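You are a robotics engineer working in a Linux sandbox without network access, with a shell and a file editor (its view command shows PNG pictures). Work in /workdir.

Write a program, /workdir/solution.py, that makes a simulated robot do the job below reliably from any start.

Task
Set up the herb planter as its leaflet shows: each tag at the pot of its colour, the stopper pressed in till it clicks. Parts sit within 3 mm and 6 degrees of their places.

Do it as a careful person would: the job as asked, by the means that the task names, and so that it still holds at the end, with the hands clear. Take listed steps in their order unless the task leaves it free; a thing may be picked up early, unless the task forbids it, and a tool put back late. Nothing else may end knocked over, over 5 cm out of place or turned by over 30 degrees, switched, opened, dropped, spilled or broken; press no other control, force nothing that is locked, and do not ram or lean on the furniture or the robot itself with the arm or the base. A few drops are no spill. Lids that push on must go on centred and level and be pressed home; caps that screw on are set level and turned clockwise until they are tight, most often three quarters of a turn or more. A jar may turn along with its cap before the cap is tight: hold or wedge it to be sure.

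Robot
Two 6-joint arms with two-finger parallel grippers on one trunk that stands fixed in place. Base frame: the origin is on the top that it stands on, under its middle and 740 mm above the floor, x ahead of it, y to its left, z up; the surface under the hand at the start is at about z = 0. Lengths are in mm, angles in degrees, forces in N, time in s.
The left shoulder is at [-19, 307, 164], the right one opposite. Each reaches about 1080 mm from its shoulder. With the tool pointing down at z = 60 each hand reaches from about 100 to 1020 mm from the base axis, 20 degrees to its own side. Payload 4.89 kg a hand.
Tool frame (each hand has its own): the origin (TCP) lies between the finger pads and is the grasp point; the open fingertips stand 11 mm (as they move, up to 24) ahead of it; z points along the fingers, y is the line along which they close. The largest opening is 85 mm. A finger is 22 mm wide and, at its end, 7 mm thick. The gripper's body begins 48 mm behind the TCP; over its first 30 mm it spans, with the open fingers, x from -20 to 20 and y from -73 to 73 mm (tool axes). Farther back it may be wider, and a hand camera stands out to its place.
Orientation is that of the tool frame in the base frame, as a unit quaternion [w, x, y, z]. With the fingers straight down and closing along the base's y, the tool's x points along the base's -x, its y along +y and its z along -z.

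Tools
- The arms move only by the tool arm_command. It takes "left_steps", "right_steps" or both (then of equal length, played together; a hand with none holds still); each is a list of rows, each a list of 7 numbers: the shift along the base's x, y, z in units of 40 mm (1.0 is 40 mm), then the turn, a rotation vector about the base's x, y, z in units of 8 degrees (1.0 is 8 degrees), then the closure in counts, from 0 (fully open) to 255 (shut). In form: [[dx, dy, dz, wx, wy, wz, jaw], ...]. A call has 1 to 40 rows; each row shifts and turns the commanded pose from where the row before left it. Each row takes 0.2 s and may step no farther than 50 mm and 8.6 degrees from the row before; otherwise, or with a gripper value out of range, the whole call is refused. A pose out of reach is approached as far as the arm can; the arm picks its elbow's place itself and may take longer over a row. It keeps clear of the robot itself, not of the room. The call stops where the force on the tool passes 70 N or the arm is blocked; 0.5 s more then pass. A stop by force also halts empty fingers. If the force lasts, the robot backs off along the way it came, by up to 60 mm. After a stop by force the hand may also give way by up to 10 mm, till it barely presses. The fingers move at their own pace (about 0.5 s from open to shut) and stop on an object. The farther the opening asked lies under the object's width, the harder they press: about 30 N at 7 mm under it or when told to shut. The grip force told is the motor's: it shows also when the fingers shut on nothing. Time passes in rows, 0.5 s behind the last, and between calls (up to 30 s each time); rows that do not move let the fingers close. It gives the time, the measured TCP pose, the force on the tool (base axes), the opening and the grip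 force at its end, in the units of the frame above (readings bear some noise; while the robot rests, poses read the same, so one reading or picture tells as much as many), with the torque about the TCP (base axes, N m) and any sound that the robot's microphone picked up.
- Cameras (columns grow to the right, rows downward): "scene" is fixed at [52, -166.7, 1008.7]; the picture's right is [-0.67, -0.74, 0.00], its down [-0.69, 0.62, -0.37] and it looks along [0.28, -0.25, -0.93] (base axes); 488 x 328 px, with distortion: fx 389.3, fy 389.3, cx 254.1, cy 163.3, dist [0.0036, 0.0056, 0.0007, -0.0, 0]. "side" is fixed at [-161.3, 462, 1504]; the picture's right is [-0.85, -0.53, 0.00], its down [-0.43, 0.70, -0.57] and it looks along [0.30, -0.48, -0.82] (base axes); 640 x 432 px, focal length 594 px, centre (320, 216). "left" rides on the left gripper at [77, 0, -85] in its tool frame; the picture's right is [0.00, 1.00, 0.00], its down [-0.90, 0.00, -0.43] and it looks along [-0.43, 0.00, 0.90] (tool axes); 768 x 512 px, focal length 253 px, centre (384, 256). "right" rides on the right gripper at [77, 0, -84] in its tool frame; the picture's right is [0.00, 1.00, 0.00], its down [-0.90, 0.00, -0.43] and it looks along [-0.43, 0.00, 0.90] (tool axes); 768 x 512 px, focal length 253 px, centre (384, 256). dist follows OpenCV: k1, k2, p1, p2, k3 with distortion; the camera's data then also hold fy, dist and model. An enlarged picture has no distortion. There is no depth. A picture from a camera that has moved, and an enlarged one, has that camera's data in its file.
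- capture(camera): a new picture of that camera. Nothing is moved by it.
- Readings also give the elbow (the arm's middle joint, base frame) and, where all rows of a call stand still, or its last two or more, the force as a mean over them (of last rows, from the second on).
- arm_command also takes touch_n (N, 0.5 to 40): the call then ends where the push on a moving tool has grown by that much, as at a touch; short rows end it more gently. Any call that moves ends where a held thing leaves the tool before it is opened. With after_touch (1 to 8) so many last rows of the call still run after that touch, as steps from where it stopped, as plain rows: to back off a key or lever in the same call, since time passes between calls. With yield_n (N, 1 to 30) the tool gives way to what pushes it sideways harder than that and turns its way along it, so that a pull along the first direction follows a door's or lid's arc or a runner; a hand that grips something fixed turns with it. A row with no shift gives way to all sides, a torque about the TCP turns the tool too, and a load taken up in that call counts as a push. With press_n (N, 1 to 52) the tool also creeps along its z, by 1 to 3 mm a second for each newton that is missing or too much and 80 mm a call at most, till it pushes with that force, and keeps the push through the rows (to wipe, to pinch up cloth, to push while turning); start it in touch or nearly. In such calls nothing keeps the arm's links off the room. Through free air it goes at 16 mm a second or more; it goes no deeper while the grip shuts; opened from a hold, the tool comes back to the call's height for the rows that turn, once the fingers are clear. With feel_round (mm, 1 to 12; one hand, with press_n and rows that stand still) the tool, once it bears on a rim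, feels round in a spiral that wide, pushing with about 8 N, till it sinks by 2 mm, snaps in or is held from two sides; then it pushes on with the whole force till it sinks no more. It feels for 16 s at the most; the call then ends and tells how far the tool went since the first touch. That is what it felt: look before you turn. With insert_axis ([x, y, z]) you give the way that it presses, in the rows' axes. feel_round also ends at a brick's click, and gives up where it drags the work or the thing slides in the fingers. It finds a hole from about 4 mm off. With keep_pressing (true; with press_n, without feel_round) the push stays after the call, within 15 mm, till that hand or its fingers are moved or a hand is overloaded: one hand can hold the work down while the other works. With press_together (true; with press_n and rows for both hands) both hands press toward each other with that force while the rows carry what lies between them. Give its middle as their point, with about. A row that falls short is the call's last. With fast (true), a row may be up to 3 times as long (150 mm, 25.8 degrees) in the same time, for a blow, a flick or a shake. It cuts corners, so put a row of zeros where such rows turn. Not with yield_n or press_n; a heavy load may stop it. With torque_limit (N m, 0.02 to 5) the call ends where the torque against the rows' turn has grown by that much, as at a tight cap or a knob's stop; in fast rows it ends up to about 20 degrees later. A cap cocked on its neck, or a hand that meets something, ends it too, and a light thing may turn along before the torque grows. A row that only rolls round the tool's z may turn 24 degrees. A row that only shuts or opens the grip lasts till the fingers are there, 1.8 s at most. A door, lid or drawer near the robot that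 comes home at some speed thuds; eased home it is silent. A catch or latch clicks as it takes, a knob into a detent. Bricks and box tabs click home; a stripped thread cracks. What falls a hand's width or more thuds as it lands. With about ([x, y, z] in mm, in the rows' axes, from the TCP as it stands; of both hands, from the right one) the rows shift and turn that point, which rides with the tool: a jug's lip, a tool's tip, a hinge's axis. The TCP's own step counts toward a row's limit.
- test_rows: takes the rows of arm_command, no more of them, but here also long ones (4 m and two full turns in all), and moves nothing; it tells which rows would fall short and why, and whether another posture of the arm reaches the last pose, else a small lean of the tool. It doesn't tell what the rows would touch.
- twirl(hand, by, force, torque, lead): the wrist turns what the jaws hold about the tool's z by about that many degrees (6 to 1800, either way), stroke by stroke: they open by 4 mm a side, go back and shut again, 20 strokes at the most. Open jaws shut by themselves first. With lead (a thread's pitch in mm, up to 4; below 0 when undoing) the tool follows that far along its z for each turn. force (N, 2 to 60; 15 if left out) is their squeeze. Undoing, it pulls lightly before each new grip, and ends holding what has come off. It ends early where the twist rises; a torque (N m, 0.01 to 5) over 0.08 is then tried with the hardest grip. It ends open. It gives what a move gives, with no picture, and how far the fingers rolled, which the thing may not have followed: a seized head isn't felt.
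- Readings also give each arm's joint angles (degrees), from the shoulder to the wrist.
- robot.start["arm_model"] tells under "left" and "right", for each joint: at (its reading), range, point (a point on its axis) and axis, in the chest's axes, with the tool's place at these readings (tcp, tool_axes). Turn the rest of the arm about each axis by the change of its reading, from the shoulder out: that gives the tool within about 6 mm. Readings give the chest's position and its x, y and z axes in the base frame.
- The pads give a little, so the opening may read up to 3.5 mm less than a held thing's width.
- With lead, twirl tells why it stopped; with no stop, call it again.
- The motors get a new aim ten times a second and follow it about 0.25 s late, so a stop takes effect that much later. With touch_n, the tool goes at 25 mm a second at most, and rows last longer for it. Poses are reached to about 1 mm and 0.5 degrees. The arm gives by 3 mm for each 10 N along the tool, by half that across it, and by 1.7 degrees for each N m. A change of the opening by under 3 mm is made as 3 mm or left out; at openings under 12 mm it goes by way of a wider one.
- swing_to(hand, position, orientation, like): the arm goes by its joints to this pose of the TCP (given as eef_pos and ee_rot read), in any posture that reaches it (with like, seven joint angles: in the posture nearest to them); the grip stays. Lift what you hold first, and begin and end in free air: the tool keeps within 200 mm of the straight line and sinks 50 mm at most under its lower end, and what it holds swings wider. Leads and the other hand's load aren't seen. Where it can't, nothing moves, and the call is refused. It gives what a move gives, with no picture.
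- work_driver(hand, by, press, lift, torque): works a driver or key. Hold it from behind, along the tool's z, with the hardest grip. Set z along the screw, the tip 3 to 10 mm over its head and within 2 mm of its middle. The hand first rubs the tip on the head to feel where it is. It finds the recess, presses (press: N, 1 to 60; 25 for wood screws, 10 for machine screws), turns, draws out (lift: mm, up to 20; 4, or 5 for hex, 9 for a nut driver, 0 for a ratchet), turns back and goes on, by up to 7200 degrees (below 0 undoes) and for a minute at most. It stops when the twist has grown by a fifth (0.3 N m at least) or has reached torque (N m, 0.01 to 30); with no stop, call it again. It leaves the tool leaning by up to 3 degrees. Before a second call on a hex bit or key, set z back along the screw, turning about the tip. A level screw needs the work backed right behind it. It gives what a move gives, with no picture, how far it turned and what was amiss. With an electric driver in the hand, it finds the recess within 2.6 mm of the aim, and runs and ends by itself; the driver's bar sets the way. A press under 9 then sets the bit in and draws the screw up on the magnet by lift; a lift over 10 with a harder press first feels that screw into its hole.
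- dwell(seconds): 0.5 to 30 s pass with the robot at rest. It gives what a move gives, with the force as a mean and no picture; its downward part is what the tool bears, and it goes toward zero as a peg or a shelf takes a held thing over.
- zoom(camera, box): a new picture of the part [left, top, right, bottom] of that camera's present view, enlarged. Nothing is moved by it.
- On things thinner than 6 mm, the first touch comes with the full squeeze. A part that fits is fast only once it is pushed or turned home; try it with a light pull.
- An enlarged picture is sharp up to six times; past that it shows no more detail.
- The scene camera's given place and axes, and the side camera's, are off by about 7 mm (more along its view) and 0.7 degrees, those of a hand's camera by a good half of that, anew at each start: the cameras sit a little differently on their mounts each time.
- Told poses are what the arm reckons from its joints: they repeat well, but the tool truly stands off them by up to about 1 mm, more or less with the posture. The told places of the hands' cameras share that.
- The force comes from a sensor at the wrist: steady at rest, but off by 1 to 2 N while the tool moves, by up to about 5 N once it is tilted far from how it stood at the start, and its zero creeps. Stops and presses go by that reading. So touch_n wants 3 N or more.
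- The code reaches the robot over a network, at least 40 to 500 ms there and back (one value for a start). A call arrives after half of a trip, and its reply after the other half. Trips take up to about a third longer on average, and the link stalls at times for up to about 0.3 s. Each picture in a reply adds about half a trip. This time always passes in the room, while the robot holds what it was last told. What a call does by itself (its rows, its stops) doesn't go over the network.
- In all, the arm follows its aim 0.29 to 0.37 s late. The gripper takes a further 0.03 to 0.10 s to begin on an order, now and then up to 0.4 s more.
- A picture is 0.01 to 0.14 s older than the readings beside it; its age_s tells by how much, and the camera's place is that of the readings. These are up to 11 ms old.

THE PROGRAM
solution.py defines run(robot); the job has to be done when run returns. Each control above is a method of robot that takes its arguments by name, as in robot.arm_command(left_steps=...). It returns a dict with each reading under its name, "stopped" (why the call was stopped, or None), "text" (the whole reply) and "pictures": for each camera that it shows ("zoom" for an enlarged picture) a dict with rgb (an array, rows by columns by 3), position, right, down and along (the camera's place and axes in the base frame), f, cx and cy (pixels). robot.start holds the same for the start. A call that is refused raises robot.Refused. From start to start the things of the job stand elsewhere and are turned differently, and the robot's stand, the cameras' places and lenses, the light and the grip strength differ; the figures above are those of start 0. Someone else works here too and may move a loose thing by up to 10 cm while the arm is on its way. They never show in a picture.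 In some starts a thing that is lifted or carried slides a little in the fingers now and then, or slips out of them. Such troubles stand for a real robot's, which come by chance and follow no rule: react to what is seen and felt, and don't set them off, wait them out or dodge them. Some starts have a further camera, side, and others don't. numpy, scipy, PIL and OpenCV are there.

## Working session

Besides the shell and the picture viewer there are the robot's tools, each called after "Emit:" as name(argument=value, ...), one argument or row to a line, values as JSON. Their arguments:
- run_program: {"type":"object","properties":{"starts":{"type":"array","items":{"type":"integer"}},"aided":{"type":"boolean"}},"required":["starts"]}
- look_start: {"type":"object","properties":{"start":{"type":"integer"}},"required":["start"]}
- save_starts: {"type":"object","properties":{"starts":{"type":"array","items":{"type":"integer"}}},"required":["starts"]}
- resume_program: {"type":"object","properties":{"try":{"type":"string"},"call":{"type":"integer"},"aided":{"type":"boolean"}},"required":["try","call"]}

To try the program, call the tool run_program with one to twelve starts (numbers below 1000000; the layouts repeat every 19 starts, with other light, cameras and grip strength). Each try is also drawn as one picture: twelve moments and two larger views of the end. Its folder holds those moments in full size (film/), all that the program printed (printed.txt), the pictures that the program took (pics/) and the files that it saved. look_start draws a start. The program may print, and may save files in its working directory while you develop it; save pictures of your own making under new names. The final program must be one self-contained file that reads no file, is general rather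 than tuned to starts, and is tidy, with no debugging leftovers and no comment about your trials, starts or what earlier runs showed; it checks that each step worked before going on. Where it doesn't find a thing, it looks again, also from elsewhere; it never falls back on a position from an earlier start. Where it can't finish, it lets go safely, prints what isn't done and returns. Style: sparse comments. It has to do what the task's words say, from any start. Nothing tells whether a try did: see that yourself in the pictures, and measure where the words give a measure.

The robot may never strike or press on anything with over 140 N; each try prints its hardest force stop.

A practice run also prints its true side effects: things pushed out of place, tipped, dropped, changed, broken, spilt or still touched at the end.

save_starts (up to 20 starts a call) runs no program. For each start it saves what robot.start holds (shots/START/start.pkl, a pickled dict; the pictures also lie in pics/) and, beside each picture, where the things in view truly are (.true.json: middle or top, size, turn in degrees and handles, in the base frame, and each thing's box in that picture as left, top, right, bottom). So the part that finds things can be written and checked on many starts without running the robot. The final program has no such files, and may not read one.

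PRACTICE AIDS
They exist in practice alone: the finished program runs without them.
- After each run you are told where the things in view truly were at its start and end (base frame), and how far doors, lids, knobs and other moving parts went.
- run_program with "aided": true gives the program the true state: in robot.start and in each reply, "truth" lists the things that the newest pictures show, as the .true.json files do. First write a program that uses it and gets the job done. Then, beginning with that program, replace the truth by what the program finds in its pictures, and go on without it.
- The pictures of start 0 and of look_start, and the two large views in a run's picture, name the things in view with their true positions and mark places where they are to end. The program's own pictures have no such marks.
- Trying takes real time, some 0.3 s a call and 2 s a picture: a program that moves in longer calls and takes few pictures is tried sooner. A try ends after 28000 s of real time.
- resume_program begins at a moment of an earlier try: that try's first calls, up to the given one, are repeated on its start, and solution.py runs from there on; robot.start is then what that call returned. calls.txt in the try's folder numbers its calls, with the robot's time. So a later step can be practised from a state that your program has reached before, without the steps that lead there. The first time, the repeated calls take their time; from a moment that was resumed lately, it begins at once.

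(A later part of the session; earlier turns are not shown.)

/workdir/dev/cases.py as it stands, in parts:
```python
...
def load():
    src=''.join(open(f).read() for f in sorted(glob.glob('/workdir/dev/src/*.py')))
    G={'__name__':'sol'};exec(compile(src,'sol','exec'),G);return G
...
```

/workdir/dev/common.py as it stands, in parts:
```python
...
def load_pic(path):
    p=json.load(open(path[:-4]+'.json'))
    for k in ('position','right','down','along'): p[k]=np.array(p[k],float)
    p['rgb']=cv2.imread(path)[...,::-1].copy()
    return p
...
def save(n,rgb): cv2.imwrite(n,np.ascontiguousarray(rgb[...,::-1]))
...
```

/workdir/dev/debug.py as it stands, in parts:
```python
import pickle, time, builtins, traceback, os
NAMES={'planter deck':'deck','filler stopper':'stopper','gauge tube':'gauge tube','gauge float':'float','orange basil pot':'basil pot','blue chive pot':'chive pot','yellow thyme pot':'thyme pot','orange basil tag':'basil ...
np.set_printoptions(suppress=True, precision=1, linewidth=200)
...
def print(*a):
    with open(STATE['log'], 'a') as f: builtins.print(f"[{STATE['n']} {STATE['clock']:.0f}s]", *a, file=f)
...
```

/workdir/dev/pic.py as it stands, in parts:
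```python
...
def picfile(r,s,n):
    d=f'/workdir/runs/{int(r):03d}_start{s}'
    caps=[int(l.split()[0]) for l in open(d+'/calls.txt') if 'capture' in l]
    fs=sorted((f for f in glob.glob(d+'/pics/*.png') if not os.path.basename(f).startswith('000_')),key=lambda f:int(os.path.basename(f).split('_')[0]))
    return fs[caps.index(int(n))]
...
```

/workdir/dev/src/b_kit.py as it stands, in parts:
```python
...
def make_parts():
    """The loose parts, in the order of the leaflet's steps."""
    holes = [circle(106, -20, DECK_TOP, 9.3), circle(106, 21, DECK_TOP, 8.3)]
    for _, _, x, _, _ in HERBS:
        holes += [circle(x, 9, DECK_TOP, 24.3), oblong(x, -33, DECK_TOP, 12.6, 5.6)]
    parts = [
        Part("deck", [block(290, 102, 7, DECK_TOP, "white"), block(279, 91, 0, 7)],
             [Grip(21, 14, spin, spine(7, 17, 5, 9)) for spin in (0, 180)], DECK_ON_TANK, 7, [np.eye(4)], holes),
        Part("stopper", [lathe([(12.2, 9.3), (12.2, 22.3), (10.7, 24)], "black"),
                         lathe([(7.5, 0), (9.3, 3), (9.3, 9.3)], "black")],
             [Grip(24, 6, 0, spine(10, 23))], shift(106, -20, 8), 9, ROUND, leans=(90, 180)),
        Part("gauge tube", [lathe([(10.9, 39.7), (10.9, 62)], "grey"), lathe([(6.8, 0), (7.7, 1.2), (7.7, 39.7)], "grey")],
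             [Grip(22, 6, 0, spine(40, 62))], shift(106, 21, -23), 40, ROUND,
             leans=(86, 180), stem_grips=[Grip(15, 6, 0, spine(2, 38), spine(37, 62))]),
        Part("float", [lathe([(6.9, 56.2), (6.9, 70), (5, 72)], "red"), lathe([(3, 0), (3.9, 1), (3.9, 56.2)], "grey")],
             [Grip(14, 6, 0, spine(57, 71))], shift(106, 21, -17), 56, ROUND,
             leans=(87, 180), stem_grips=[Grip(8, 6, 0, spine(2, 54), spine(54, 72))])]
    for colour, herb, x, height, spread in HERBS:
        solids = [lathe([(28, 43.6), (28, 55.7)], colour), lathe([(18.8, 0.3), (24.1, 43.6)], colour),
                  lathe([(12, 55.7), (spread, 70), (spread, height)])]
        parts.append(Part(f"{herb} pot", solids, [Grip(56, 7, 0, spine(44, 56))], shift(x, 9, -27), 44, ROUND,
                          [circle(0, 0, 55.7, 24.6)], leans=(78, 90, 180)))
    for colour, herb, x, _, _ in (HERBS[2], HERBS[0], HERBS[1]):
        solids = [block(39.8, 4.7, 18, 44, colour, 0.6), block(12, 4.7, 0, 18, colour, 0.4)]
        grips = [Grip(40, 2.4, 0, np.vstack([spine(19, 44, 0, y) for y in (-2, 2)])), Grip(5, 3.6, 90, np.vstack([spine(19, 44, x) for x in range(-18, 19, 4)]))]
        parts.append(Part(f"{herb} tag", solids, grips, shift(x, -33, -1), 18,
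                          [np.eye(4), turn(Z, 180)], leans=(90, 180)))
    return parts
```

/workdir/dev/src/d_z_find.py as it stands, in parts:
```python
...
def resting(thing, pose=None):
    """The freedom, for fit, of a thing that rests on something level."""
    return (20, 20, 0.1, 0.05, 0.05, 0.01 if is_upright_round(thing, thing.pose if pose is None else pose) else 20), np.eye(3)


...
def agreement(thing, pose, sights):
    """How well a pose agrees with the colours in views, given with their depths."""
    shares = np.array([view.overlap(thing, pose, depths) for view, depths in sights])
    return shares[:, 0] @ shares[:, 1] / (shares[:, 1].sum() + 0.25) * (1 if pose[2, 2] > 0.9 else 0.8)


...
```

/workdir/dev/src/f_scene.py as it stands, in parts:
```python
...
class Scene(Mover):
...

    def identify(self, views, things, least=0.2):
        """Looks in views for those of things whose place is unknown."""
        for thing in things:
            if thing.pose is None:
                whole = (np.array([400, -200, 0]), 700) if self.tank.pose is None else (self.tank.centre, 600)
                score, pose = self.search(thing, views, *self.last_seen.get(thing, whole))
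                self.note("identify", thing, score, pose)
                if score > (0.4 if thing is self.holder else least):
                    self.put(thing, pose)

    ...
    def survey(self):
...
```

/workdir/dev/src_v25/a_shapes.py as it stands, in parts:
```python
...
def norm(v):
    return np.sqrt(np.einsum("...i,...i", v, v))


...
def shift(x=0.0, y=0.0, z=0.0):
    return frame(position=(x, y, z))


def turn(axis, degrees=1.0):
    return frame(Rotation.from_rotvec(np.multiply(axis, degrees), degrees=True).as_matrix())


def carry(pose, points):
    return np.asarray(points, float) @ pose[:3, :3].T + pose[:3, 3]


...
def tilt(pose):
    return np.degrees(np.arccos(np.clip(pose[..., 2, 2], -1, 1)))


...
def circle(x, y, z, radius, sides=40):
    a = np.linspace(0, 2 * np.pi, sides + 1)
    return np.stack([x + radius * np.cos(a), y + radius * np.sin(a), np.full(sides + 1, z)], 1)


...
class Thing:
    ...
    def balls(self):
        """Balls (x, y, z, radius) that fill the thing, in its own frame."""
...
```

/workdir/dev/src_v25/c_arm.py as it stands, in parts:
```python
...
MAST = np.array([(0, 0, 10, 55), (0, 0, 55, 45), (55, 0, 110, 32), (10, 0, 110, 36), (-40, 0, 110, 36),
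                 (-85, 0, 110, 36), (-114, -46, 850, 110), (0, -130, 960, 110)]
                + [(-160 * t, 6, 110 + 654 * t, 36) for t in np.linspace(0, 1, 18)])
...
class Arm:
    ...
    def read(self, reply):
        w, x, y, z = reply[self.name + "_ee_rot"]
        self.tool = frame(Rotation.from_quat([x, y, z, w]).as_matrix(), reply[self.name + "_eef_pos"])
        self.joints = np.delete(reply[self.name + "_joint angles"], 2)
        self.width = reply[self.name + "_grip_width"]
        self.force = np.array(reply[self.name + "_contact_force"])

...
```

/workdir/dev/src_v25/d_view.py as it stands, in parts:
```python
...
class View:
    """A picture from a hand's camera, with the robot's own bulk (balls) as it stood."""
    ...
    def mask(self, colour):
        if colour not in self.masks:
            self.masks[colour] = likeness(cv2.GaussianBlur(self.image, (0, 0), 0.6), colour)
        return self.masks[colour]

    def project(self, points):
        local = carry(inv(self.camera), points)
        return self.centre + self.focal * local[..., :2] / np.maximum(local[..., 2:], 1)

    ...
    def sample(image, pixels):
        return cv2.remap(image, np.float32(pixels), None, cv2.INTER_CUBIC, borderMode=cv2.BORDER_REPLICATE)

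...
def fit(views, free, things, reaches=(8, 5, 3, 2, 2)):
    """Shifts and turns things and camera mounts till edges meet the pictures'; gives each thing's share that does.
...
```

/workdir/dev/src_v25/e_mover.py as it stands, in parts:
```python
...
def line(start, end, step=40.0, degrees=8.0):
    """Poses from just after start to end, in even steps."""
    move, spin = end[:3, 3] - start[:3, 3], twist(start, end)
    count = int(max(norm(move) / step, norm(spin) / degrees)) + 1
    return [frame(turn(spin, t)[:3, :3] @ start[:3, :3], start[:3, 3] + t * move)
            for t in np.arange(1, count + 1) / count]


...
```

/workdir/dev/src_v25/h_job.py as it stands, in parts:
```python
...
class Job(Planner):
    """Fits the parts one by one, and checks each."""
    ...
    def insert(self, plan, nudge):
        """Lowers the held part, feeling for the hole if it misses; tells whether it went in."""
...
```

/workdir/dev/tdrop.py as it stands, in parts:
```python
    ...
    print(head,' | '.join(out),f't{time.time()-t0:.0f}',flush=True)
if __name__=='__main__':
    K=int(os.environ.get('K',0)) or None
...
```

View /tmp/p.png

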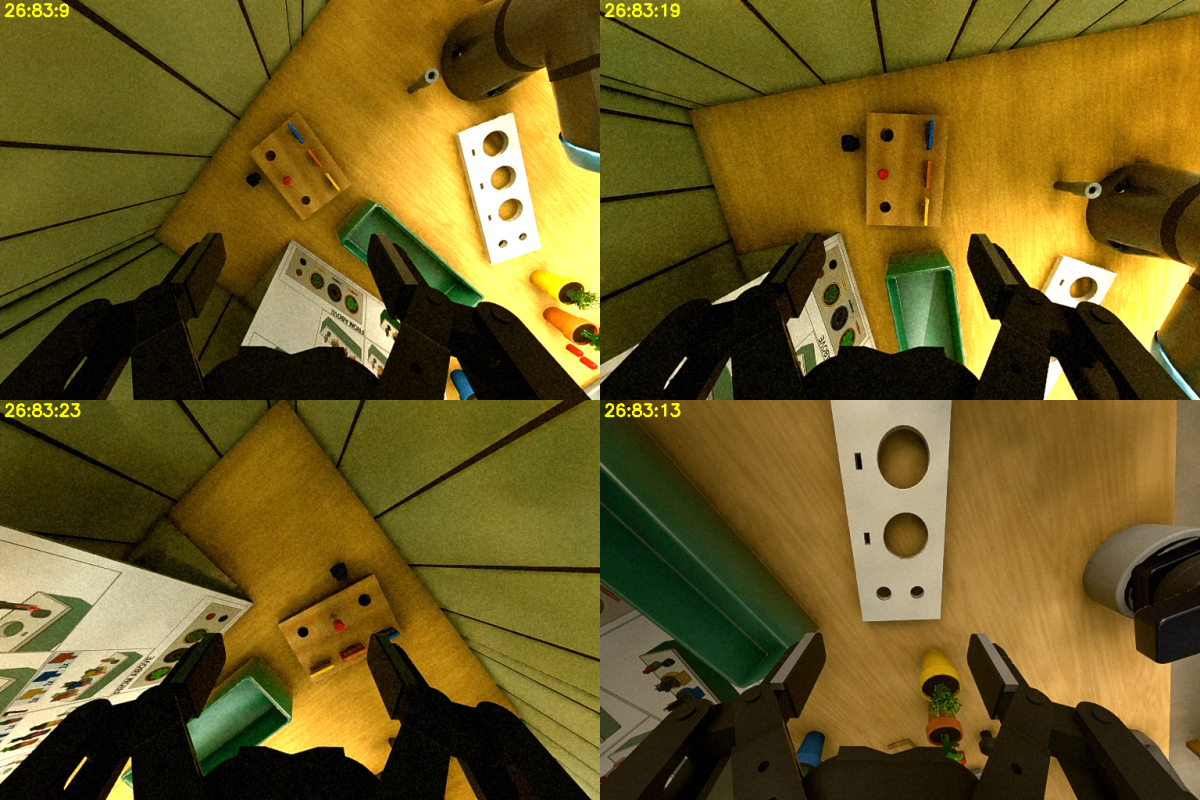

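```bash
cd /workdir && cat dev/replay.py | head -50; cat > /tmp/t3.py <<'E'
import sys; sys.path.insert(0,'/workdir/dev')
from cases import *
G=load();globals().update({k:v for k,v in G.items() if k not in('load','__name__')})
np.set_printoptions(suppress=True,precision=2,linewidth=170)
D=pickle.load(open('/workdir/runs/026_start83/rec.pkl','rb'))
class R: start=D['start']
J=Job(R);arm=J.arms[0];arm.mount.pose=shift(2.2,2.9,2.4)@turn([0,-.2,-.4])
ims=[]
for n in (3,9,19,21,23):
    p=load_pic(picfile(26,83,n));q=D['rec'][n-1][2]
    for a in J.arms: a.read(q)
    v=View(p,arm,np.vstack([MAST]+[a.balls() for a in J.arms]))
    c=v.project(np.array([408,-483,35.])).astype(int);print(n,arm.gain,c)
    box=np.s_[max(c[1]-35,0):max(c[1]-35,0)+70,c[0]-35:c[0]+35]
    ims.append(np.vstack([cv2.resize(np.uint8(np.clip(x,0,255)),(280,280),interpolation=cv2.INTER_NEAREST) for x in (p['rgb'][box],v.image[box]*1.5,np.dstack([v.mask('yellow')[box]*255,v.mask('wood')[box]*255,v.mask('orange')[box]*255]))]))
    for P in ([408,-483,44],[409,-483,33],[430,-490,23],[370,-470,0]):
        px=v.sample(v.image,v.project(np.array([[P]],float)))[0,0];l=np.log(px+80);print('   ',P,px,l[0]-l[1],l[2]-l[1])
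save('/tmp/p.png',np.hstack(ims))
E
python /tmp/t3.py
```

```text
import sys,pickle,os,shutil; sys.path.insert(0,'/workdir/dev')
from common import *; from pic import picfile
run,start=int(sys.argv[1]),sys.argv[2]
d=f'/workdir/runs/{run:03d}_start{start}'
src=open(d+'/solution.py').read().split('\nimport pickle, time')[0]+open('/workdir/dev/debug.py').read()
G={'__name__':'sol'};exec(compile(src,'sol','exec'),G)
R=pickle.load(open(d+'/rec.pkl','rb'))
class Robot:
    class Refused(Exception):pass
    start=R['start'];i=0
    def __getattr__(s,name):
        def call(**k):
            n,k0,r=R['rec'][s.i];s.i+=1
            assert n==name,(s.i,n,name)
            r=dict(r)
            if n=='capture':
                c=k['camera'];r['pictures']={c:dict(r['pictures'][c],rgb=cv2.imread(picfile(run,start,s.i))[...,::-1].copy())}
            return r
        return call
G['STATE']['log']=d+'/re_log.txt'
G['run'](Robot());shutil.move(d+'/re_snaps.pkl',d+'/snaps.pkl');os.remove(d+'/re_log.txt')Traceback (most recent call last):
  File "/tmp/t3.py", line 11, in <module>
    for a in J.arms: a.read(q)
                     ~~~~~~^^^
  File "sol", line 305, in read
KeyError: 'right_ee_rot'
```

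View /tmp/p.png

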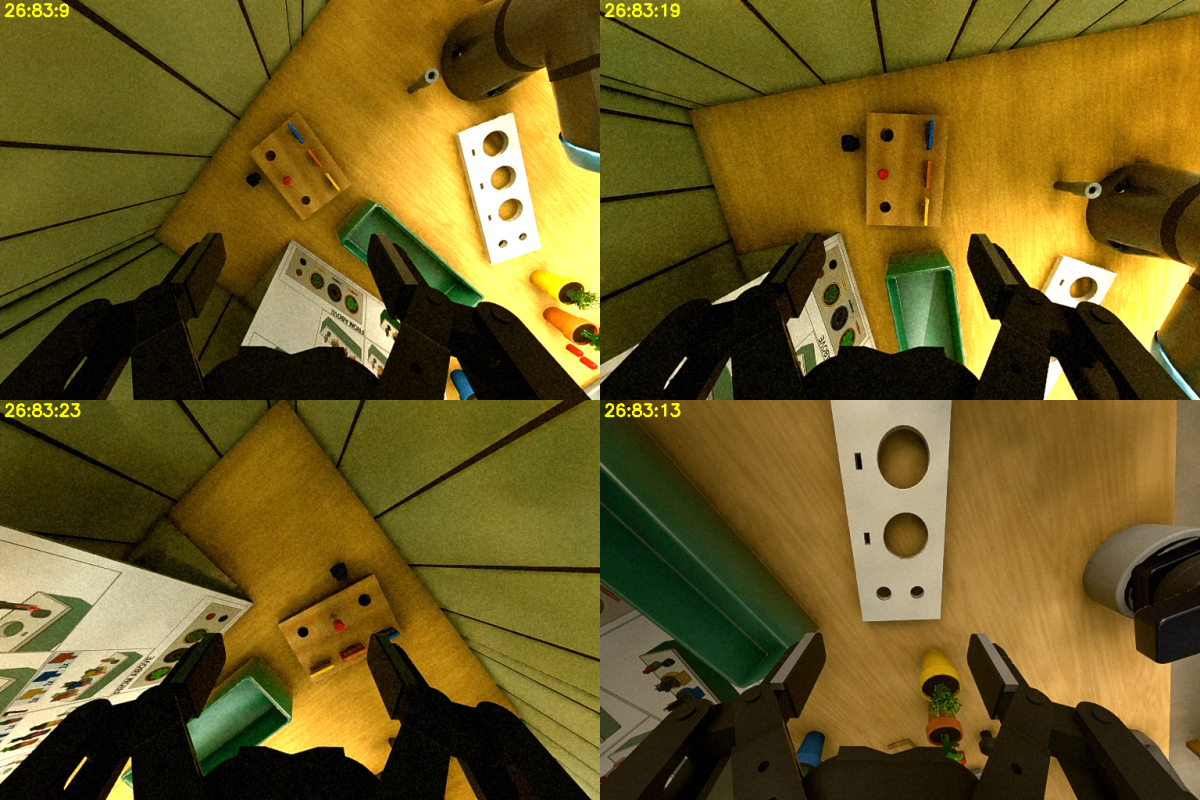

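```bash
cd /workdir && sed -i "s/q=D\['rec'\]\[n-1\]\[2\]/q=[r[2] for r in D['rec'][:n] if r[0]=='arm_command'][-1]/" /tmp/t3.py && python /tmp/t3.py
```

```text
3 [0.89 0.96 1.19] [286 213]
    [408, -483, 44] [98.14 79.52 18.  ] 0.11039305 -0.4871912
    [409, -483, 33] [69.82 53.97  2.34] 0.11185026 -0.48678732
    [430, -490, 23] [65.28 47.79 10.75] 0.128263 -0.34235954
    [370, -470, 0] [68.38 52.23  6.73] 0.11521053 -0.42173767
9 [0.89 0.96 1.19] [424 231]
    [408, -483, 44] [100.19  86.02  15.29] 0.08188152 -0.5552335
    [409, -483, 33] [84.81 71.34 14.56] 0.08528328 -0.47031307
    [430, -490, 23] [61.81 49.88  6.52] 0.08793306 -0.40615845
    [370, -470, 0] [63.49 45.68  5.95] 0.13254833 -0.37995386
19 [0.89 0.96 1.19] [415 267]
    [408, -483, 44] [85.23 71.57  8.56] 0.08628607 -0.53730774
    [409, -483, 33] [35.29 28.52 -1.02] 0.06056118 -0.31773853
    [430, -490, 23] [57.37 43.6   8.07] 0.10564995 -0.33895922
    [370, -470, 0] [55.44 40.94  4.75] 0.11322403 -0.3555498
21 [0.89 0.96 1.19] [327 357]
    [408, -483, 44] [85.65 68.18  4.5 ] 0.11142731 -0.56173944
    [409, -483, 33] [43.33 29.51 -0.31] 0.11882734 -0.31788158
    [430, -490, 23] [63.44 48.31  8.38] 0.111517906 -0.37282848
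    [370, -470, 0] [58.42 44.62  2.94] 0.10499287 -0.40711117
23 [0.89 0.96 1.19] [411 340]
    [408, -483, 44] [57.95 43.63  8.26] 0.10960674 -0.33702707
    [409, -483, 33] [11.67  2.16 -1.26] 0.10951519 -0.04250765
    [430, -490, 23] [59.21 43.37 13.22] 0.120779514 -0.28026342
    [370, -470, 0] [68.13 53.37 20.98] 0.104926586 -0.27821064
```

View /tmp/p.png

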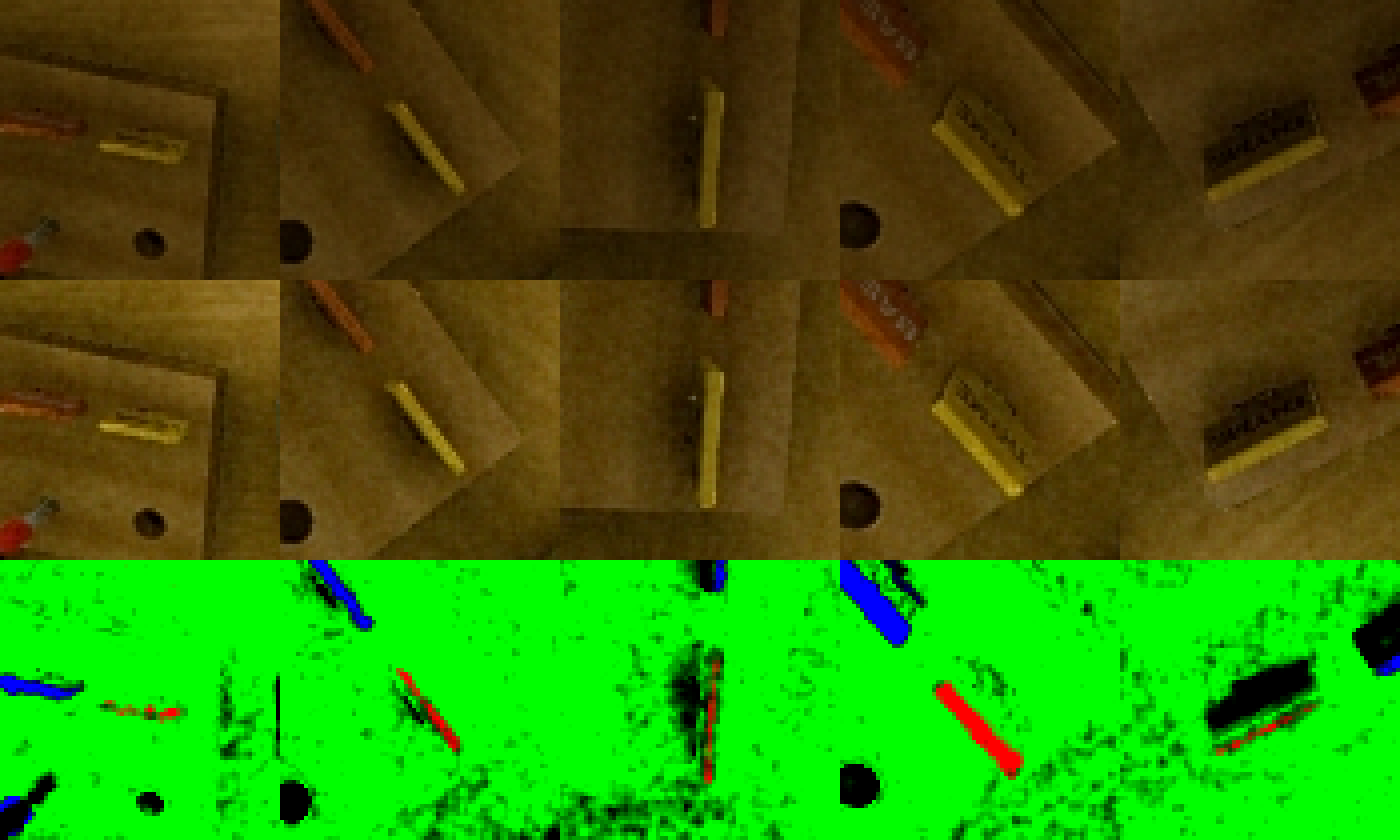

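```bash
cd /workdir && cat > dev/tsurvey.py <<'E'
# replays the recorded surveys with the present source
import sys; sys.path.insert(0,'/workdir/dev')
from cases import *
from multiprocessing import Pool
G=load();globals().update({k:v for k,v in G.items() if k not in('load','__name__')})
NAMES={'planter deck':'deck','filler stopper':'stopper','gauge tube':'gauge tube','gauge float':'float','orange basil pot':'basil pot','blue chive pot':'chive pot','yellow thyme pot':'thyme pot','orange basil tag':'basil tag','blue chive tag':'chive tag','yellow thyme tag':'thyme tag','planter tank':'tank','planter parts holder':'holder','herb planter leaflet':'leaflet'}
DARK=float(os.environ.get('DARK',1))
def one(d):
    run,start=os.path.basename(d).split('_start');D=pickle.load(open(d+'/rec.pkl','rb'))
    class R: start=D['start']
    J=Job(R);caps=[n for n,r in enumerate(D['rec'],1) if r[0]=='capture'][:8];T={}
    for r in [(0,0,D['start'])]+D['rec'][:caps[-1]]:
        t=r[2].get('truth') or []
        for x in t['things'] if isinstance(t,dict) else t:
            if x['name'] in NAMES: T[NAMES[x['name']]]=x
    def look(arm=None):
        n=caps.pop(0);q=[r[2] for r in D['rec'][:n] if r[0]=='arm_command'][-1]
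        for a in J.arms: a.read(q)
        p=load_pic(picfile(run,start,n));arm=J.arms[D['rec'][n-1][1]['camera']=='left']
        if DARK!=1: p['rgb']=np.clip((p['rgb']+12.)*DARK-12+np.random.default_rng(n).normal(size=p['rgb'].shape)*2,0,255).astype(np.uint8)
        return View(p,arm,np.vstack([MAST]+[a.balls() for a in J.arms]))
    J.follow=lambda *a,**k:None;J.look=look;J.look_at=lambda *a,**k:look();J.find=lambda t:None
    S={}
    def note(what,thing=None,*a):
        if what=='identify': S[thing.name]=a[0]
    J.note=note
    try: J.survey()
    except Exception as e: print(d,'EXC',repr(e));return
    out=[]
    for t in J.things[:13]:
        e=None if t.pose is None or t.name not in T else norm(t.centre-T[t.name]['centre'])
        if t.pose is None or (e or 0)>7 or S[t.name]<.3: out.append(f"{t.name} {S[t.name]:.2f} {'MISSING' if t.pose is None else round(e or -1)}")
    print(run,start,'|'.join(out),flush=True)
if __name__=='__main__':
    ds=[d for a in sys.argv[1:] for d in sorted(glob.glob(f'/workdir/runs/{a}'))]
    seen=set();ds=[d for d in ds[::-1] if os.path.exists(d+'/rec.pkl') and not (d.split('_start')[1] in seen or seen.add(d.split('_start')[1]))]
    Pool(2).map(one,ds,1)
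E
time OMP_NUM_THREADS=1 timeout 570 python dev/tsurvey.py '02[1-6]_start*'
```

```text
026 83 thyme tag 0.12 MISSING|basil tag 0.21 2
026 82 
026 81 chive tag 0.27 1
026 80 thyme pot 0.27 1|thyme tag 0.26 1|basil tag 0.19 MISSING|chive tag 0.27 1
026 78 leaflet 0.49 17|chive tag 0.27 1
026 79 
026 75 chive tag 0.28 0
026 72 
025 77 chive tag 0.27 1
025 74 
025 71 
025 73 chive tag 0.29 2
025 70 
025 69 
024 68 chive tag 0.22 1
024 67 chive tag 0.25 1
024 63 
024 62 chive tag 0.29 1
023 66 
024 57 
023 64 
023 61 
022 65 chive tag 0.29 2
022 60 
022 54 thyme pot 0.26 1|chive tag 0.29 0
022 59 chive tag 0.30 1
022 52 
022 53 chive pot 0.23 3|thyme pot 0.15 MISSING|chive tag 0.29 1
real	9m30.011s
user	0m0.353s
sys	0m0.088s
```

```bash
cd /workdir && python - <<'E'
s=open('dev/tsurvey.py').read()
s=s.replace("    try: J.survey()\n","""    L=[]
    def polish(thing,pose,sights,others):
        before,thing.pose=thing.pose,pose
        edges=fit([v for v,_ in sights],{thing:resting(thing)},others,(10,6,3,2) if thing.radius>100 else (5,3,2))[thing]
        pose,thing.pose=thing.pose,before;a=agreement(thing,pose,sights)
        if thing.name in T: L.append((thing.name,len(sights),a,edges,norm(carry(pose,thing.middle)-T[thing.name]['centre']),tilt(pose),T[thing.name]['tilt']))
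        return edges if thing.colour=='wood' else a*(.2+.8*edges),pose
    if os.environ.get('DUMP'): G['polish']=polish
    try: J.survey()
""").replace("    out=[]\n","    out=[]\n    if L: pickle.dump(L,open(f'/tmp/pol_{run}_{start}_{DARK}.pkl','wb'))\n")
open('dev/tsurvey.py','w').write(s)
E
rm -f /tmp/pol_*; (DUMP=1 OMP_NUM_THREADS=1 timeout 400 python dev/tsurvey.py '026_start*' '024_start6[78]' '022_start5[34]'; DARK=0.6 DUMP=1 OMP_NUM_THREADS=1 timeout 170 python dev/tsurvey.py '026_start8[0-3]') 2>&1
```

```text
022 54 thyme pot 0.26 1|chive tag 0.29 0
022 53 chive pot 0.23 3|thyme pot 0.15 MISSING|chive tag 0.29 1
024 68 chive tag 0.22 1
024 67 chive tag 0.25 1
026 83 thyme tag 0.12 MISSING|basil tag 0.21 2
026 82 
026 81 chive tag 0.27 1
026 80 thyme pot 0.27 1|thyme tag 0.26 1|basil tag 0.19 MISSING|chive tag 0.27 1
026 79 
026 78 leaflet 0.49 17|chive tag 0.27 1
026 75 chive tag 0.28 0
026 72 
026 82 
026 83 thyme tag 0.16 MISSING|basil tag 0.18 MISSING
026 80 thyme pot 0.23 1|thyme tag 0.24 1|basil tag 0.18 MISSING|chive tag 0.25 1
026 81 basil tag 0.29 1|chive tag 0.25 1
```

```bash
cd /workdir && cat > /tmp/t4.py <<'E'
import pickle,glob,numpy as np,cv2
im=np.full((620,1240,3),255,np.uint8)
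rows=[]
for f in glob.glob('/tmp/pol_*'):
    for n,k,a,e,err,t,tt in pickle.load(open(f,'rb')):
        if n in('holder','leaflet'): continue
        good=err<8 and abs(t-tt)<20
        rows.append((f[9:-4],n,round(a,2),round(e,2),round(err),round(t),good))
        x0=10 if 'tag' in n else 630
        cv2.circle(im,(x0+int(a*600),610-int(e*600)),3,(0,160,0) if good else (0,0,255) if err>30 else (0,160,255),-1)
for x0 in (10,630):
    for v in np.arange(0,1.01,.2):
        cv2.line(im,(x0+int(v*600),10),(x0+int(v*600),610),(200,200,200));cv2.line(im,(x0,610-int(v*600)),(x0+600,610-int(v*600)),(200,200,200))
    for a in np.arange(.2,1,.004): 
        e=(.2/a-.2)/.8
        cv2.circle(im,(x0+int(a*600),610-int(e*600)),1,(0,0,0),-1)
cv2.imwrite('/tmp/p.png',im)
for r in rows:
    if not r[-1] and r[3]>.45 and r[4]>30 or r[-1] and r[2]*(.2+.8*r[3])<.22: print(r)
E
python /tmp/t4.py
```

```text
('026_80_1.0', 'thyme pot', np.float64(0.22), np.float64(0.72), 1, 0, np.True_)
('026_80_1.0', 'thyme tag', np.float64(0.36), np.float64(0.49), 5, 0, np.True_)
('026_80_1.0', 'thyme tag', np.float64(0.36), np.float64(0.49), 5, 0, np.True_)
('026_80_1.0', 'basil tag', np.float64(0.27), np.float64(0.62), 0, 0, np.True_)
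('026_80_1.0', 'basil tag', np.float64(0.26), np.float64(0.5), 5, 0, np.True_)
('026_80_1.0', 'basil tag', np.float64(0.26), np.float64(0.49), 6, 0, np.True_)
('026_80_1.0', 'stopper', np.float64(0.34), np.float64(0.46), 893, 0, np.False_)
('026_80_1.0', 'float', np.float64(0.48), np.float64(0.46), 783, 87, np.False_)
('026_72_1.0', 'gauge tube', np.float64(0.39), np.float64(0.55), 757, 180, np.False_)
('026_72_1.0', 'gauge tube', np.float64(0.36), np.float64(0.55), 736, 0, np.False_)
('026_72_1.0', 'gauge tube', np.float64(0.36), np.float64(0.64), 777, 86, np.False_)
('026_72_1.0', 'float', np.float64(0.52), np.float64(0.5), 783, 87, np.False_)
('026_72_1.0', 'float', np.float64(0.19), np.float64(0.5), 753, 180, np.False_)
('026_81_0.6', 'tank', np.float64(0.35), np.float64(0.46), 141, 0, np.False_)
('026_81_0.6', 'basil pot', np.float64(0.08), np.float64(0.59), 548, 78, np.False_)
('026_81_0.6', 'chive pot', np.float64(0.17), np.float64(0.56), 41, 78, np.False_)
('026_81_0.6', 'chive pot', np.float64(0.16), np.float64(0.56), 41, 78, np.False_)
('026_81_0.6', 'chive pot', np.float64(0.17), np.float64(0.47), 41, 90, np.False_)
('026_81_0.6', 'chive pot', np.float64(0.17), np.float64(0.51), 41, 90, np.False_)
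('026_81_0.6', 'thyme pot', np.float64(0.27), np.float64(0.62), 493, 0, np.False_)
('026_81_0.6', 'thyme pot', np.float64(0.17), np.float64(0.58), 490, 78, np.False_)
('026_81_0.6', 'thyme pot', np.float64(0.17), np.float64(0.55), 490, 90, np.False_)
('026_81_0.6', 'thyme tag', np.float64(0.2), np.float64(0.53), 458, 90, np.False_)
('026_81_0.6', 'basil tag', np.float64(0.29), np.float64(0.64), 5, 0, np.True_)
('026_81_0.6', 'basil tag', np.float64(0.11), np.float64(0.49), 763, 90, np.False_)
('026_81_0.6', 'chive tag', np.float64(0.27), np.float64(0.61), 5, 0, np.True_)
('026_81_0.6', 'chive tag', np.float64(0.27), np.float64(0.65), 6, 0, np.True_)
('026_81_0.6', 'gauge tube', np.float64(0.37), np.float64(0.61), 674, 86, np.False_)
('026_81_0.6', 'gauge tube', np.float64(0.34), np.float64(0.59), 645, 0, np.False_)
('026_81_0.6', 'gauge tube', np.float64(0.29), np.float64(0.6), 683, 86, np.False_)
('026_81_0.6', 'gauge tube', np.float64(0.28), np.float64(0.57), 632, 0, np.False_)
('026_81_0.6', 'float', np.float64(0.52), np.float64(0.52), 775, 87, np.False_)
('026_81_0.6', 'float', np.float64(0.24), np.float64(0.53), 730, 0, np.False_)
('026_81_0.6', 'float', np.float64(0.19), np.float64(0.55), 745, 180, np.False_)
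('026_81_0.6', 'float', np.float64(0.17), np.float64(0.53), 707, 0, np.False_)
('026_80_0.6', 'deck', np.float64(0.39), np.float64(0.54), 132, 0, np.False_)
('026_80_0.6', 'deck', np.float64(0.43), np.float64(0.55), 136, 0, np.False_)
('026_80_0.6', 'chive pot', np.float64(0.21), np.float64(0.57), 42, 78, np.False_)
('026_80_0.6', 'chive pot', np.float64(0.21), np.float64(0.55), 40, 78, np.False_)
('026_80_0.6', 'chive pot', np.float64(0.2), np.float64(0.53), 40, 90, np.False_)
('026_80_0.6', 'chive pot', np.float64(0.19), np.float64(0.5), 41, 90, np.False_)
('026_80_0.6', 'thyme pot', np.float64(0.14), np.float64(0.55), 493, 0, np.False_)
('026_80_0.6', 'thyme pot', np.float64(0.07), np.float64(0.53), 494, 78, np.False_)
('026_80_0.6', 'thyme tag', np.float64(0.29), np.float64(0.51), 5, 0, np.True_)
('026_80_0.6', 'thyme tag', np.float64(0.29), np.float64(0.5), 5, 0, np.True_)
('026_80_0.6', 'thyme tag', np.float64(0.29), np.float64(0.52), 6, 0, np.True_)
('026_80_0.6', 'basil tag', np.float64(0.25), np.float64(0.65), 0, 0, np.True_)
('026_80_0.6', 'basil tag', np.float64(0.24), np.float64(0.58), 5, 0, np.True_)
('026_80_0.6', 'basil tag', np.float64(0.13), np.float64(0.51), 743, 0, np.False_)
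('026_80_0.6', 'chive tag', np.float64(0.31), np.float64(0.63), 7, 0, np.True_)
('026_80_0.6', 'stopper', np.float64(0.47), np.float64(0.49), 898, 0, np.False_)
('026_80_0.6', 'stopper', np.float64(0.33), np.float64(0.5), 900, 180, np.False_)
('026_80_0.6', 'gauge tube', np.float64(0.46), np.float64(0.72), 321, 86, np.False_)
('026_80_0.6', 'gauge tube', np.float64(0.41), np.float64(0.47), 310, 0, np.False_)
('026_80_0.6', 'gauge tube', np.float64(0.22), np.float64(0.46), 200, 0, np.False_)
('026_80_0.6', 'float', np.float64(0.48), np.float64(0.55), 784, 87, np.False_)
('026_79_1.0', 'deck', np.float64(0.37), np.float64(0.48), 141, 0, np.False_)
('026_79_1.0', 'deck', np.float64(0.37), np.float64(0.46), 140, 0, np.False_)
('026_79_1.0', 'stopper', np.float64(0.15), np.float64(0.52), 900, 0, np.False_)
('026_79_1.0', 'gauge tube', np.float64(0.35), np.float64(0.5), 621, 0, np.False_)
('026_79_1.0', 'gauge tube', np.float64(0.38), np.float64(0.59), 665, 86, np.False_)
('026_79_1.0', 'float', np.float64(0.59), np.float64(0.48), 783, 87, np.False_)
('026_79_1.0', 'float', np.float64(0.25), np.float64(0.49), 738, 0, np.False_)
('024_67_1.0', 'chive pot', np.float64(0.18), np.float64(0.56), 41, 78, np.False_)
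('024_67_1.0', 'chive pot', np.float64(0.18), np.float64(0.51), 41, 78, np.False_)
('024_67_1.0', 'thyme pot', np.float64(0.22), np.float64(0.46), 34, 78, np.False_)
('024_67_1.0', 'basil tag', np.float64(0.11), np.float64(0.5), 741, 0, np.False_)
('024_67_1.0', 'chive tag', np.float64(0.29), np.float64(0.61), 5, 0, np.True_)
('024_67_1.0', 'chive tag', np.float64(0.28), np.float64(0.62), 7, 0, np.True_)
('024_67_1.0', 'gauge tube', np.float64(0.36), np.float64(0.58), 654, 180, np.False_)
('024_67_1.0', 'gauge tube', np.float64(0.25), np.float64(0.57), 674, 86, np.False_)
('024_67_1.0', 'gauge tube', np.float64(0.32), np.float64(0.5), 665, 0, np.False_)
('024_67_1.0', 'float', np.float64(0.52), np.float64(0.6), 767, 87, np.False_)
('024_67_1.0', 'float', np.float64(0.53), np.float64(0.69), 765, 87, np.False_)
('026_83_0.6', 'tank', np.float64(0.38), np.float64(0.53), 135, 0, np.False_)
('026_83_0.6', 'deck', np.float64(0.44), np.float64(0.59), 72, 0, np.False_)
('026_83_0.6', 'deck', np.float64(0.46), np.float64(0.63), 71, 0, np.False_)
('026_83_0.6', 'deck', np.float64(0.25), np.float64(0.59), 89, 0, np.False_)
('026_83_0.6', 'deck', np.float64(0.22), np.float64(0.56), 89, 0, np.False_)
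('026_83_0.6', 'chive pot', np.float64(0.32), np.float64(0.54), 46, 78, np.False_)
('026_83_0.6', 'chive pot', np.float64(0.32), np.float64(0.57), 42, 90, np.False_)
('026_83_0.6', 'chive pot', np.float64(0.31), np.float64(0.6), 41, 90, np.False_)
('026_83_0.6', 'chive pot', np.float64(0.32), np.float64(0.62), 46, 78, np.False_)
('026_83_0.6', 'chive pot', np.float64(0.3), np.float64(0.6), 39, 78, np.False_)
('026_83_0.6', 'thyme pot', np.float64(0.22), np.float64(0.6), 363, 0, np.False_)
('026_83_0.6', 'thyme tag', np.float64(0.25), np.float64(0.57), 682, 0, np.False_)
('026_83_0.6', 'thyme tag', np.float64(0.24), np.float64(0.57), 677, 0, np.False_)
('026_83_0.6', 'thyme tag', np.float64(0.22), np.float64(0.5), 664, 0, np.False_)
('026_83_0.6', 'thyme tag', np.float64(0.21), np.float64(0.56), 687, 90, np.False_)
('026_83_0.6', 'thyme tag', np.float64(0.19), np.float64(0.49), 680, 180, np.False_)
('026_83_0.6', 'thyme tag', np.float64(0.19), np.float64(0.49), 689, 90, np.False_)
('026_83_0.6', 'basil tag', np.float64(0.26), np.float64(0.62), 2, 0, np.True_)
('026_83_0.6', 'basil tag', np.float64(0.21), np.float64(0.55), 5, 0, np.True_)
('026_83_0.6', 'basil tag', np.float64(0.21), np.float64(0.55), 5, 0, np.True_)
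('026_83_0.6', 'basil tag', np.float64(0.14), np.float64(0.57), 765, 0, np.False_)
('026_83_0.6', 'basil tag', np.float64(0.13), np.float64(0.54), 757, 0, np.False_)
('026_83_0.6', 'basil tag', np.float64(0.13), np.float64(0.6), 754, 180, np.False_)
('026_83_0.6', 'chive tag', np.float64(0.1), np.float64(0.53), 37, 90, np.False_)
('026_83_0.6', 'stopper', np.float64(0.37), np.float64(0.54), 890, 0, np.False_)
('026_83_0.6', 'stopper', np.float64(0.34), np.float64(0.58), 882, 0, np.False_)
('026_83_0.6', 'gauge tube', np.float64(0.37), np.float64(0.58), 721, 0, np.False_)
('026_83_0.6', 'gauge tube', np.float64(0.35), np.float64(0.54), 743, 86, np.False_)
('026_83_0.6', 'gauge tube', np.float64(0.29), np.float64(0.53), 724, 180, np.False_)
('026_83_0.6', 'gauge tube', np.float64(0.25), np.float64(0.63), 731, 0, np.False_)
('026_83_0.6', 'float', np.float64(0.42), np.float64(0.62), 819, 87, np.False_)
('026_83_0.6', 'float', np.float64(0.17), np.float64(0.63), 788, 180, np.False_)
('026_83_0.6', 'float', np.float64(0.19), np.float64(0.54), 783, 0, np.False_)
('026_83_0.6', 'float', np.float64(0.22), np.float64(0.62), 741, 0, np.False_)
('026_78_1.0', 'chive pot', np.float64(0.17), np.float64(0.47), 42, 78, np.False_)
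('026_78_1.0', 'chive pot', np.float64(0.17), np.float64(0.5), 42, 90, np.False_)
('026_78_1.0', 'basil tag', np.float64(0.15), np.float64(0.48), 748, 0, np.False_)
('026_78_1.0', 'basil tag', np.float64(0.2), np.float64(0.53), 766, 90, np.False_)
('026_78_1.0', 'chive tag', np.float64(0.34), np.float64(0.54), 5, 0, np.True_)
('026_78_1.0', 'chive tag', np.float64(0.34), np.float64(0.54), 5, 0, np.True_)
('026_78_1.0', 'gauge tube', np.float64(0.39), np.float64(0.61), 863, 0, np.False_)
('026_78_1.0', 'gauge tube', np.float64(0.34), np.float64(0.49), 32, 86, np.False_)
('026_78_1.0', 'float', np.float64(0.52), np.float64(0.58), 781, 87, np.False_)
('024_68_1.0', 'thyme pot', np.float64(0.13), np.float64(0.46), 495, 78, np.False_)
('024_68_1.0', 'chive tag', np.float64(0.27), np.float64(0.76), 1, 0, np.True_)
('024_68_1.0', 'chive tag', np.float64(0.24), np.float64(0.58), 5, 0, np.True_)
('024_68_1.0', 'gauge tube', np.float64(0.38), np.float64(0.55), 561, 180, np.False_)
('024_68_1.0', 'gauge tube', np.float64(0.38), np.float64(0.52), 579, 0, np.False_)
('024_68_1.0', 'float', np.float64(0.55), np.float64(0.57), 785, 87, np.False_)
('024_68_1.0', 'float', np.float64(0.18), np.float64(0.48), 756, 180, np.False_)
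('026_82_0.6', 'deck', np.float64(0.4), np.float64(0.62), 137, 0, np.False_)
('026_82_0.6', 'deck', np.float64(0.4), np.float64(0.58), 140, 0, np.False_)
('026_82_0.6', 'basil pot', np.float64(0.19), np.float64(0.61), 608, 0, np.False_)
('026_82_0.6', 'basil pot', np.float64(0.14), np.float64(0.6), 604, 78, np.False_)
('026_82_0.6', 'chive pot', np.float64(0.24), np.float64(0.47), 487, 90, np.False_)
('026_82_0.6', 'chive pot', np.float64(0.21), np.float64(0.6), 41, 78, np.False_)
('026_82_0.6', 'chive pot', np.float64(0.23), np.float64(0.54), 485, 78, np.False_)
('026_82_0.6', 'chive pot', np.float64(0.19), np.float64(0.6), 41, 78, np.False_)
('026_82_0.6', 'chive pot', np.float64(0.19), np.float64(0.54), 42, 90, np.False_)
('026_82_0.6', 'basil tag', np.float64(0.14), np.float64(0.51), 34, 90, np.False_)
('026_82_0.6', 'basil tag', np.float64(0.12), np.float64(0.53), 738, 0, np.False_)
('026_82_0.6', 'stopper', np.float64(0.32), np.float64(0.49), 897, 0, np.False_)
('026_82_0.6', 'gauge tube', np.float64(0.39), np.float64(0.62), 847, 180, np.False_)
('026_82_0.6', 'gauge tube', np.float64(0.38), np.float64(0.55), 847, 0, np.False_)
('026_82_0.6', 'gauge tube', np.float64(0.32), np.float64(0.6), 774, 0, np.False_)
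('026_82_0.6', 'gauge tube', np.float64(0.29), np.float64(0.53), 864, 86, np.False_)
('026_82_0.6', 'float', np.float64(0.55), np.float64(0.53), 780, 87, np.False_)
('026_82_0.6', 'float', np.float64(0.2), np.float64(0.54), 736, 0, np.False_)
('026_82_0.6', 'float', np.float64(0.16), np.float64(0.49), 710, 0, np.False_)
('026_82_0.6', 'float', np.float64(0.14), np.float64(0.54), 749, 180, np.False_)
('022_53_1.0', 'chive pot', np.float64(0.15), np.float64(0.5), 35, 78, np.False_)
('022_53_1.0', 'chive pot', np.float64(0.14), np.float64(0.47), 35, 90, np.False_)
('022_53_1.0', 'thyme pot', np.float64(0.19), np.float64(0.49), 4, 0, np.True_)
('022_53_1.0', 'thyme pot', np.float64(0.25), np.float64(0.49), 3, 0, np.True_)
('022_53_1.0', 'thyme tag', np.float64(0.36), np.float64(0.47), 472, 0, np.False_)
('022_53_1.0', 'thyme tag', np.float64(0.28), np.float64(0.46), 473, 180, np.False_)
('022_53_1.0', 'gauge tube', np.float64(0.39), np.float64(0.54), 739, 0, np.False_)
('022_53_1.0', 'gauge tube', np.float64(0.41), np.float64(0.61), 459, 86, np.False_)
('022_53_1.0', 'float', np.float64(0.48), np.float64(0.47), 782, 87, np.False_)
('022_54_1.0', 'deck', np.float64(0.39), np.float64(0.46), 138, 0, np.False_)
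('022_54_1.0', 'chive pot', np.float64(0.19), np.float64(0.47), 42, 90, np.False_)
('022_54_1.0', 'basil tag', np.float64(0.17), np.float64(0.49), 750, 0, np.False_)
('022_54_1.0', 'gauge tube', np.float64(0.36), np.float64(0.51), 874, 180, np.False_)
('022_54_1.0', 'float', np.float64(0.53), np.float64(0.56), 790, 87, np.False_)
('026_81_1.0', 'chive pot', np.float64(0.16), np.float64(0.47), 41, 78, np.False_)
('026_81_1.0', 'chive pot', np.float64(0.16), np.float64(0.49), 41, 78, np.False_)
('026_81_1.0', 'thyme pot', np.float64(0.27), np.float64(0.47), 492, 0, np.False_)
('026_81_1.0', 'basil tag', np.float64(0.13), np.float64(0.48), 764, 90, np.False_)
('026_81_1.0', 'basil tag', np.float64(0.14), np.float64(0.49), 740, 0, np.False_)
('026_81_1.0', 'chive tag', np.float64(0.3), np.float64(0.57), 5, 0, np.True_)
('026_81_1.0', 'chive tag', np.float64(0.3), np.float64(0.57), 5, 0, np.True_)
('026_81_1.0', 'gauge tube', np.float64(0.42), np.float64(0.51), 662, 86, np.False_)
('026_81_1.0', 'gauge tube', np.float64(0.4), np.float64(0.59), 671, 86, np.False_)
('026_81_1.0', 'gauge tube', np.float64(0.36), np.float64(0.54), 651, 180, np.False_)
('026_81_1.0', 'float', np.float64(0.59), np.float64(0.52), 775, 87, np.False_)
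('026_81_1.0', 'float', np.float64(0.24), np.float64(0.47), 730, 0, np.False_)
('026_83_1.0', 'deck', np.float64(0.45), np.float64(0.46), 71, 0, np.False_)
('026_83_1.0', 'deck', np.float64(0.46), np.float64(0.54), 71, 0, np.False_)
('026_83_1.0', 'deck', np.float64(0.25), np.float64(0.48), 89, 0, np.False_)
('026_83_1.0', 'deck', np.float64(0.22), np.float64(0.46), 89, 0, np.False_)
('026_83_1.0', 'chive pot', np.float64(0.32), np.float64(0.53), 44, 78, np.False_)
('026_83_1.0', 'chive pot', np.float64(0.31), np.float64(0.53), 43, 90, np.False_)
('026_83_1.0', 'chive pot', np.float64(0.31), np.float64(0.51), 40, 78, np.False_)
('026_83_1.0', 'chive pot', np.float64(0.31), np.float64(0.46), 41, 78, np.False_)
('026_83_1.0', 'thyme tag', np.float64(0.16), np.float64(0.71), 2, 0, np.True_)
('026_83_1.0', 'thyme tag', np.float64(0.16), np.float64(0.71), 2, 0, np.True_)
('026_83_1.0', 'thyme tag', np.float64(0.14), np.float64(0.48), 6, 0, np.True_)
('026_83_1.0', 'thyme tag', np.float64(0.14), np.float64(0.55), 5, 0, np.True_)
('026_83_1.0', 'basil tag', np.float64(0.28), np.float64(0.67), 2, 0, np.True_)
('026_83_1.0', 'basil tag', np.float64(0.25), np.float64(0.52), 5, 0, np.True_)
('026_83_1.0', 'basil tag', np.float64(0.15), np.float64(0.46), 763, 0, np.False_)
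('026_83_1.0', 'basil tag', np.float64(0.14), np.float64(0.46), 755, 180, np.False_)
('026_83_1.0', 'gauge tube', np.float64(0.45), np.float64(0.52), 721, 0, np.False_)
('026_83_1.0', 'gauge tube', np.float64(0.39), np.float64(0.48), 741, 86, np.False_)
('026_83_1.0', 'gauge tube', np.float64(0.38), np.float64(0.48), 728, 180, np.False_)
('026_83_1.0', 'gauge tube', np.float64(0.45), np.float64(0.53), 721, 0, np.False_)
('026_83_1.0', 'float', np.float64(0.44), np.float64(0.56), 819, 87, np.False_)
('026_83_1.0', 'float', np.float64(0.17), np.float64(0.57), 787, 180, np.False_)
('026_83_1.0', 'float', np.float64(0.19), np.float64(0.52), 783, 0, np.False_)
('026_75_1.0', 'chive pot', np.float64(0.24), np.float64(0.48), 42, 78, np.False_)
('026_75_1.0', 'chive pot', np.float64(0.24), np.float64(0.51), 41, 90, np.False_)
('026_75_1.0', 'chive pot', np.float64(0.22), np.float64(0.49), 44, 78, np.False_)
('026_75_1.0', 'thyme pot', np.float64(0.16), np.float64(0.48), 499, 0, np.False_)
('026_75_1.0', 'chive tag', np.float64(0.32), np.float64(0.56), 5, 0, np.True_)
('026_75_1.0', 'gauge tube', np.float64(0.35), np.float64(0.5), 643, 180, np.False_)
('026_75_1.0', 'gauge tube', np.float64(0.34), np.float64(0.51), 644, 0, np.False_)
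('026_75_1.0', 'float', np.float64(0.47), np.float64(0.54), 766, 87, np.False_)
('026_75_1.0', 'float', np.float64(0.17), np.float64(0.47), 740, 180, np.False_)
('026_82_1.0', 'tank', np.float64(0.32), np.float64(0.47), 134, 0, np.False_)
('026_82_1.0', 'deck', np.float64(0.41), np.float64(0.48), 137, 0, np.False_)
('026_82_1.0', 'deck', np.float64(0.4), np.float64(0.52), 141, 0, np.False_)
('026_82_1.0', 'basil pot', np.float64(0.18), np.float64(0.5), 608, 0, np.False_)
('026_82_1.0', 'basil pot', np.float64(0.13), np.float64(0.47), 604, 78, np.False_)
('026_82_1.0', 'chive pot', np.float64(0.21), np.float64(0.47), 40, 78, np.False_)
('026_82_1.0', 'chive pot', np.float64(0.2), np.float64(0.48), 40, 90, np.False_)
('026_82_1.0', 'chive pot', np.float64(0.19), np.float64(0.51), 41, 78, np.False_)
('026_82_1.0', 'basil tag', np.float64(0.15), np.float64(0.57), 738, 0, np.False_)
('026_82_1.0', 'basil tag', np.float64(0.17), np.float64(0.58), 758, 90, np.False_)
('026_82_1.0', 'gauge tube', np.float64(0.32), np.float64(0.48), 775, 0, np.False_)
('026_82_1.0', 'float', np.float64(0.52), np.float64(0.56), 776, 87, np.False_)
('026_82_1.0', 'float', np.float64(0.54), np.float64(0.66), 770, 87, np.False_)
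```

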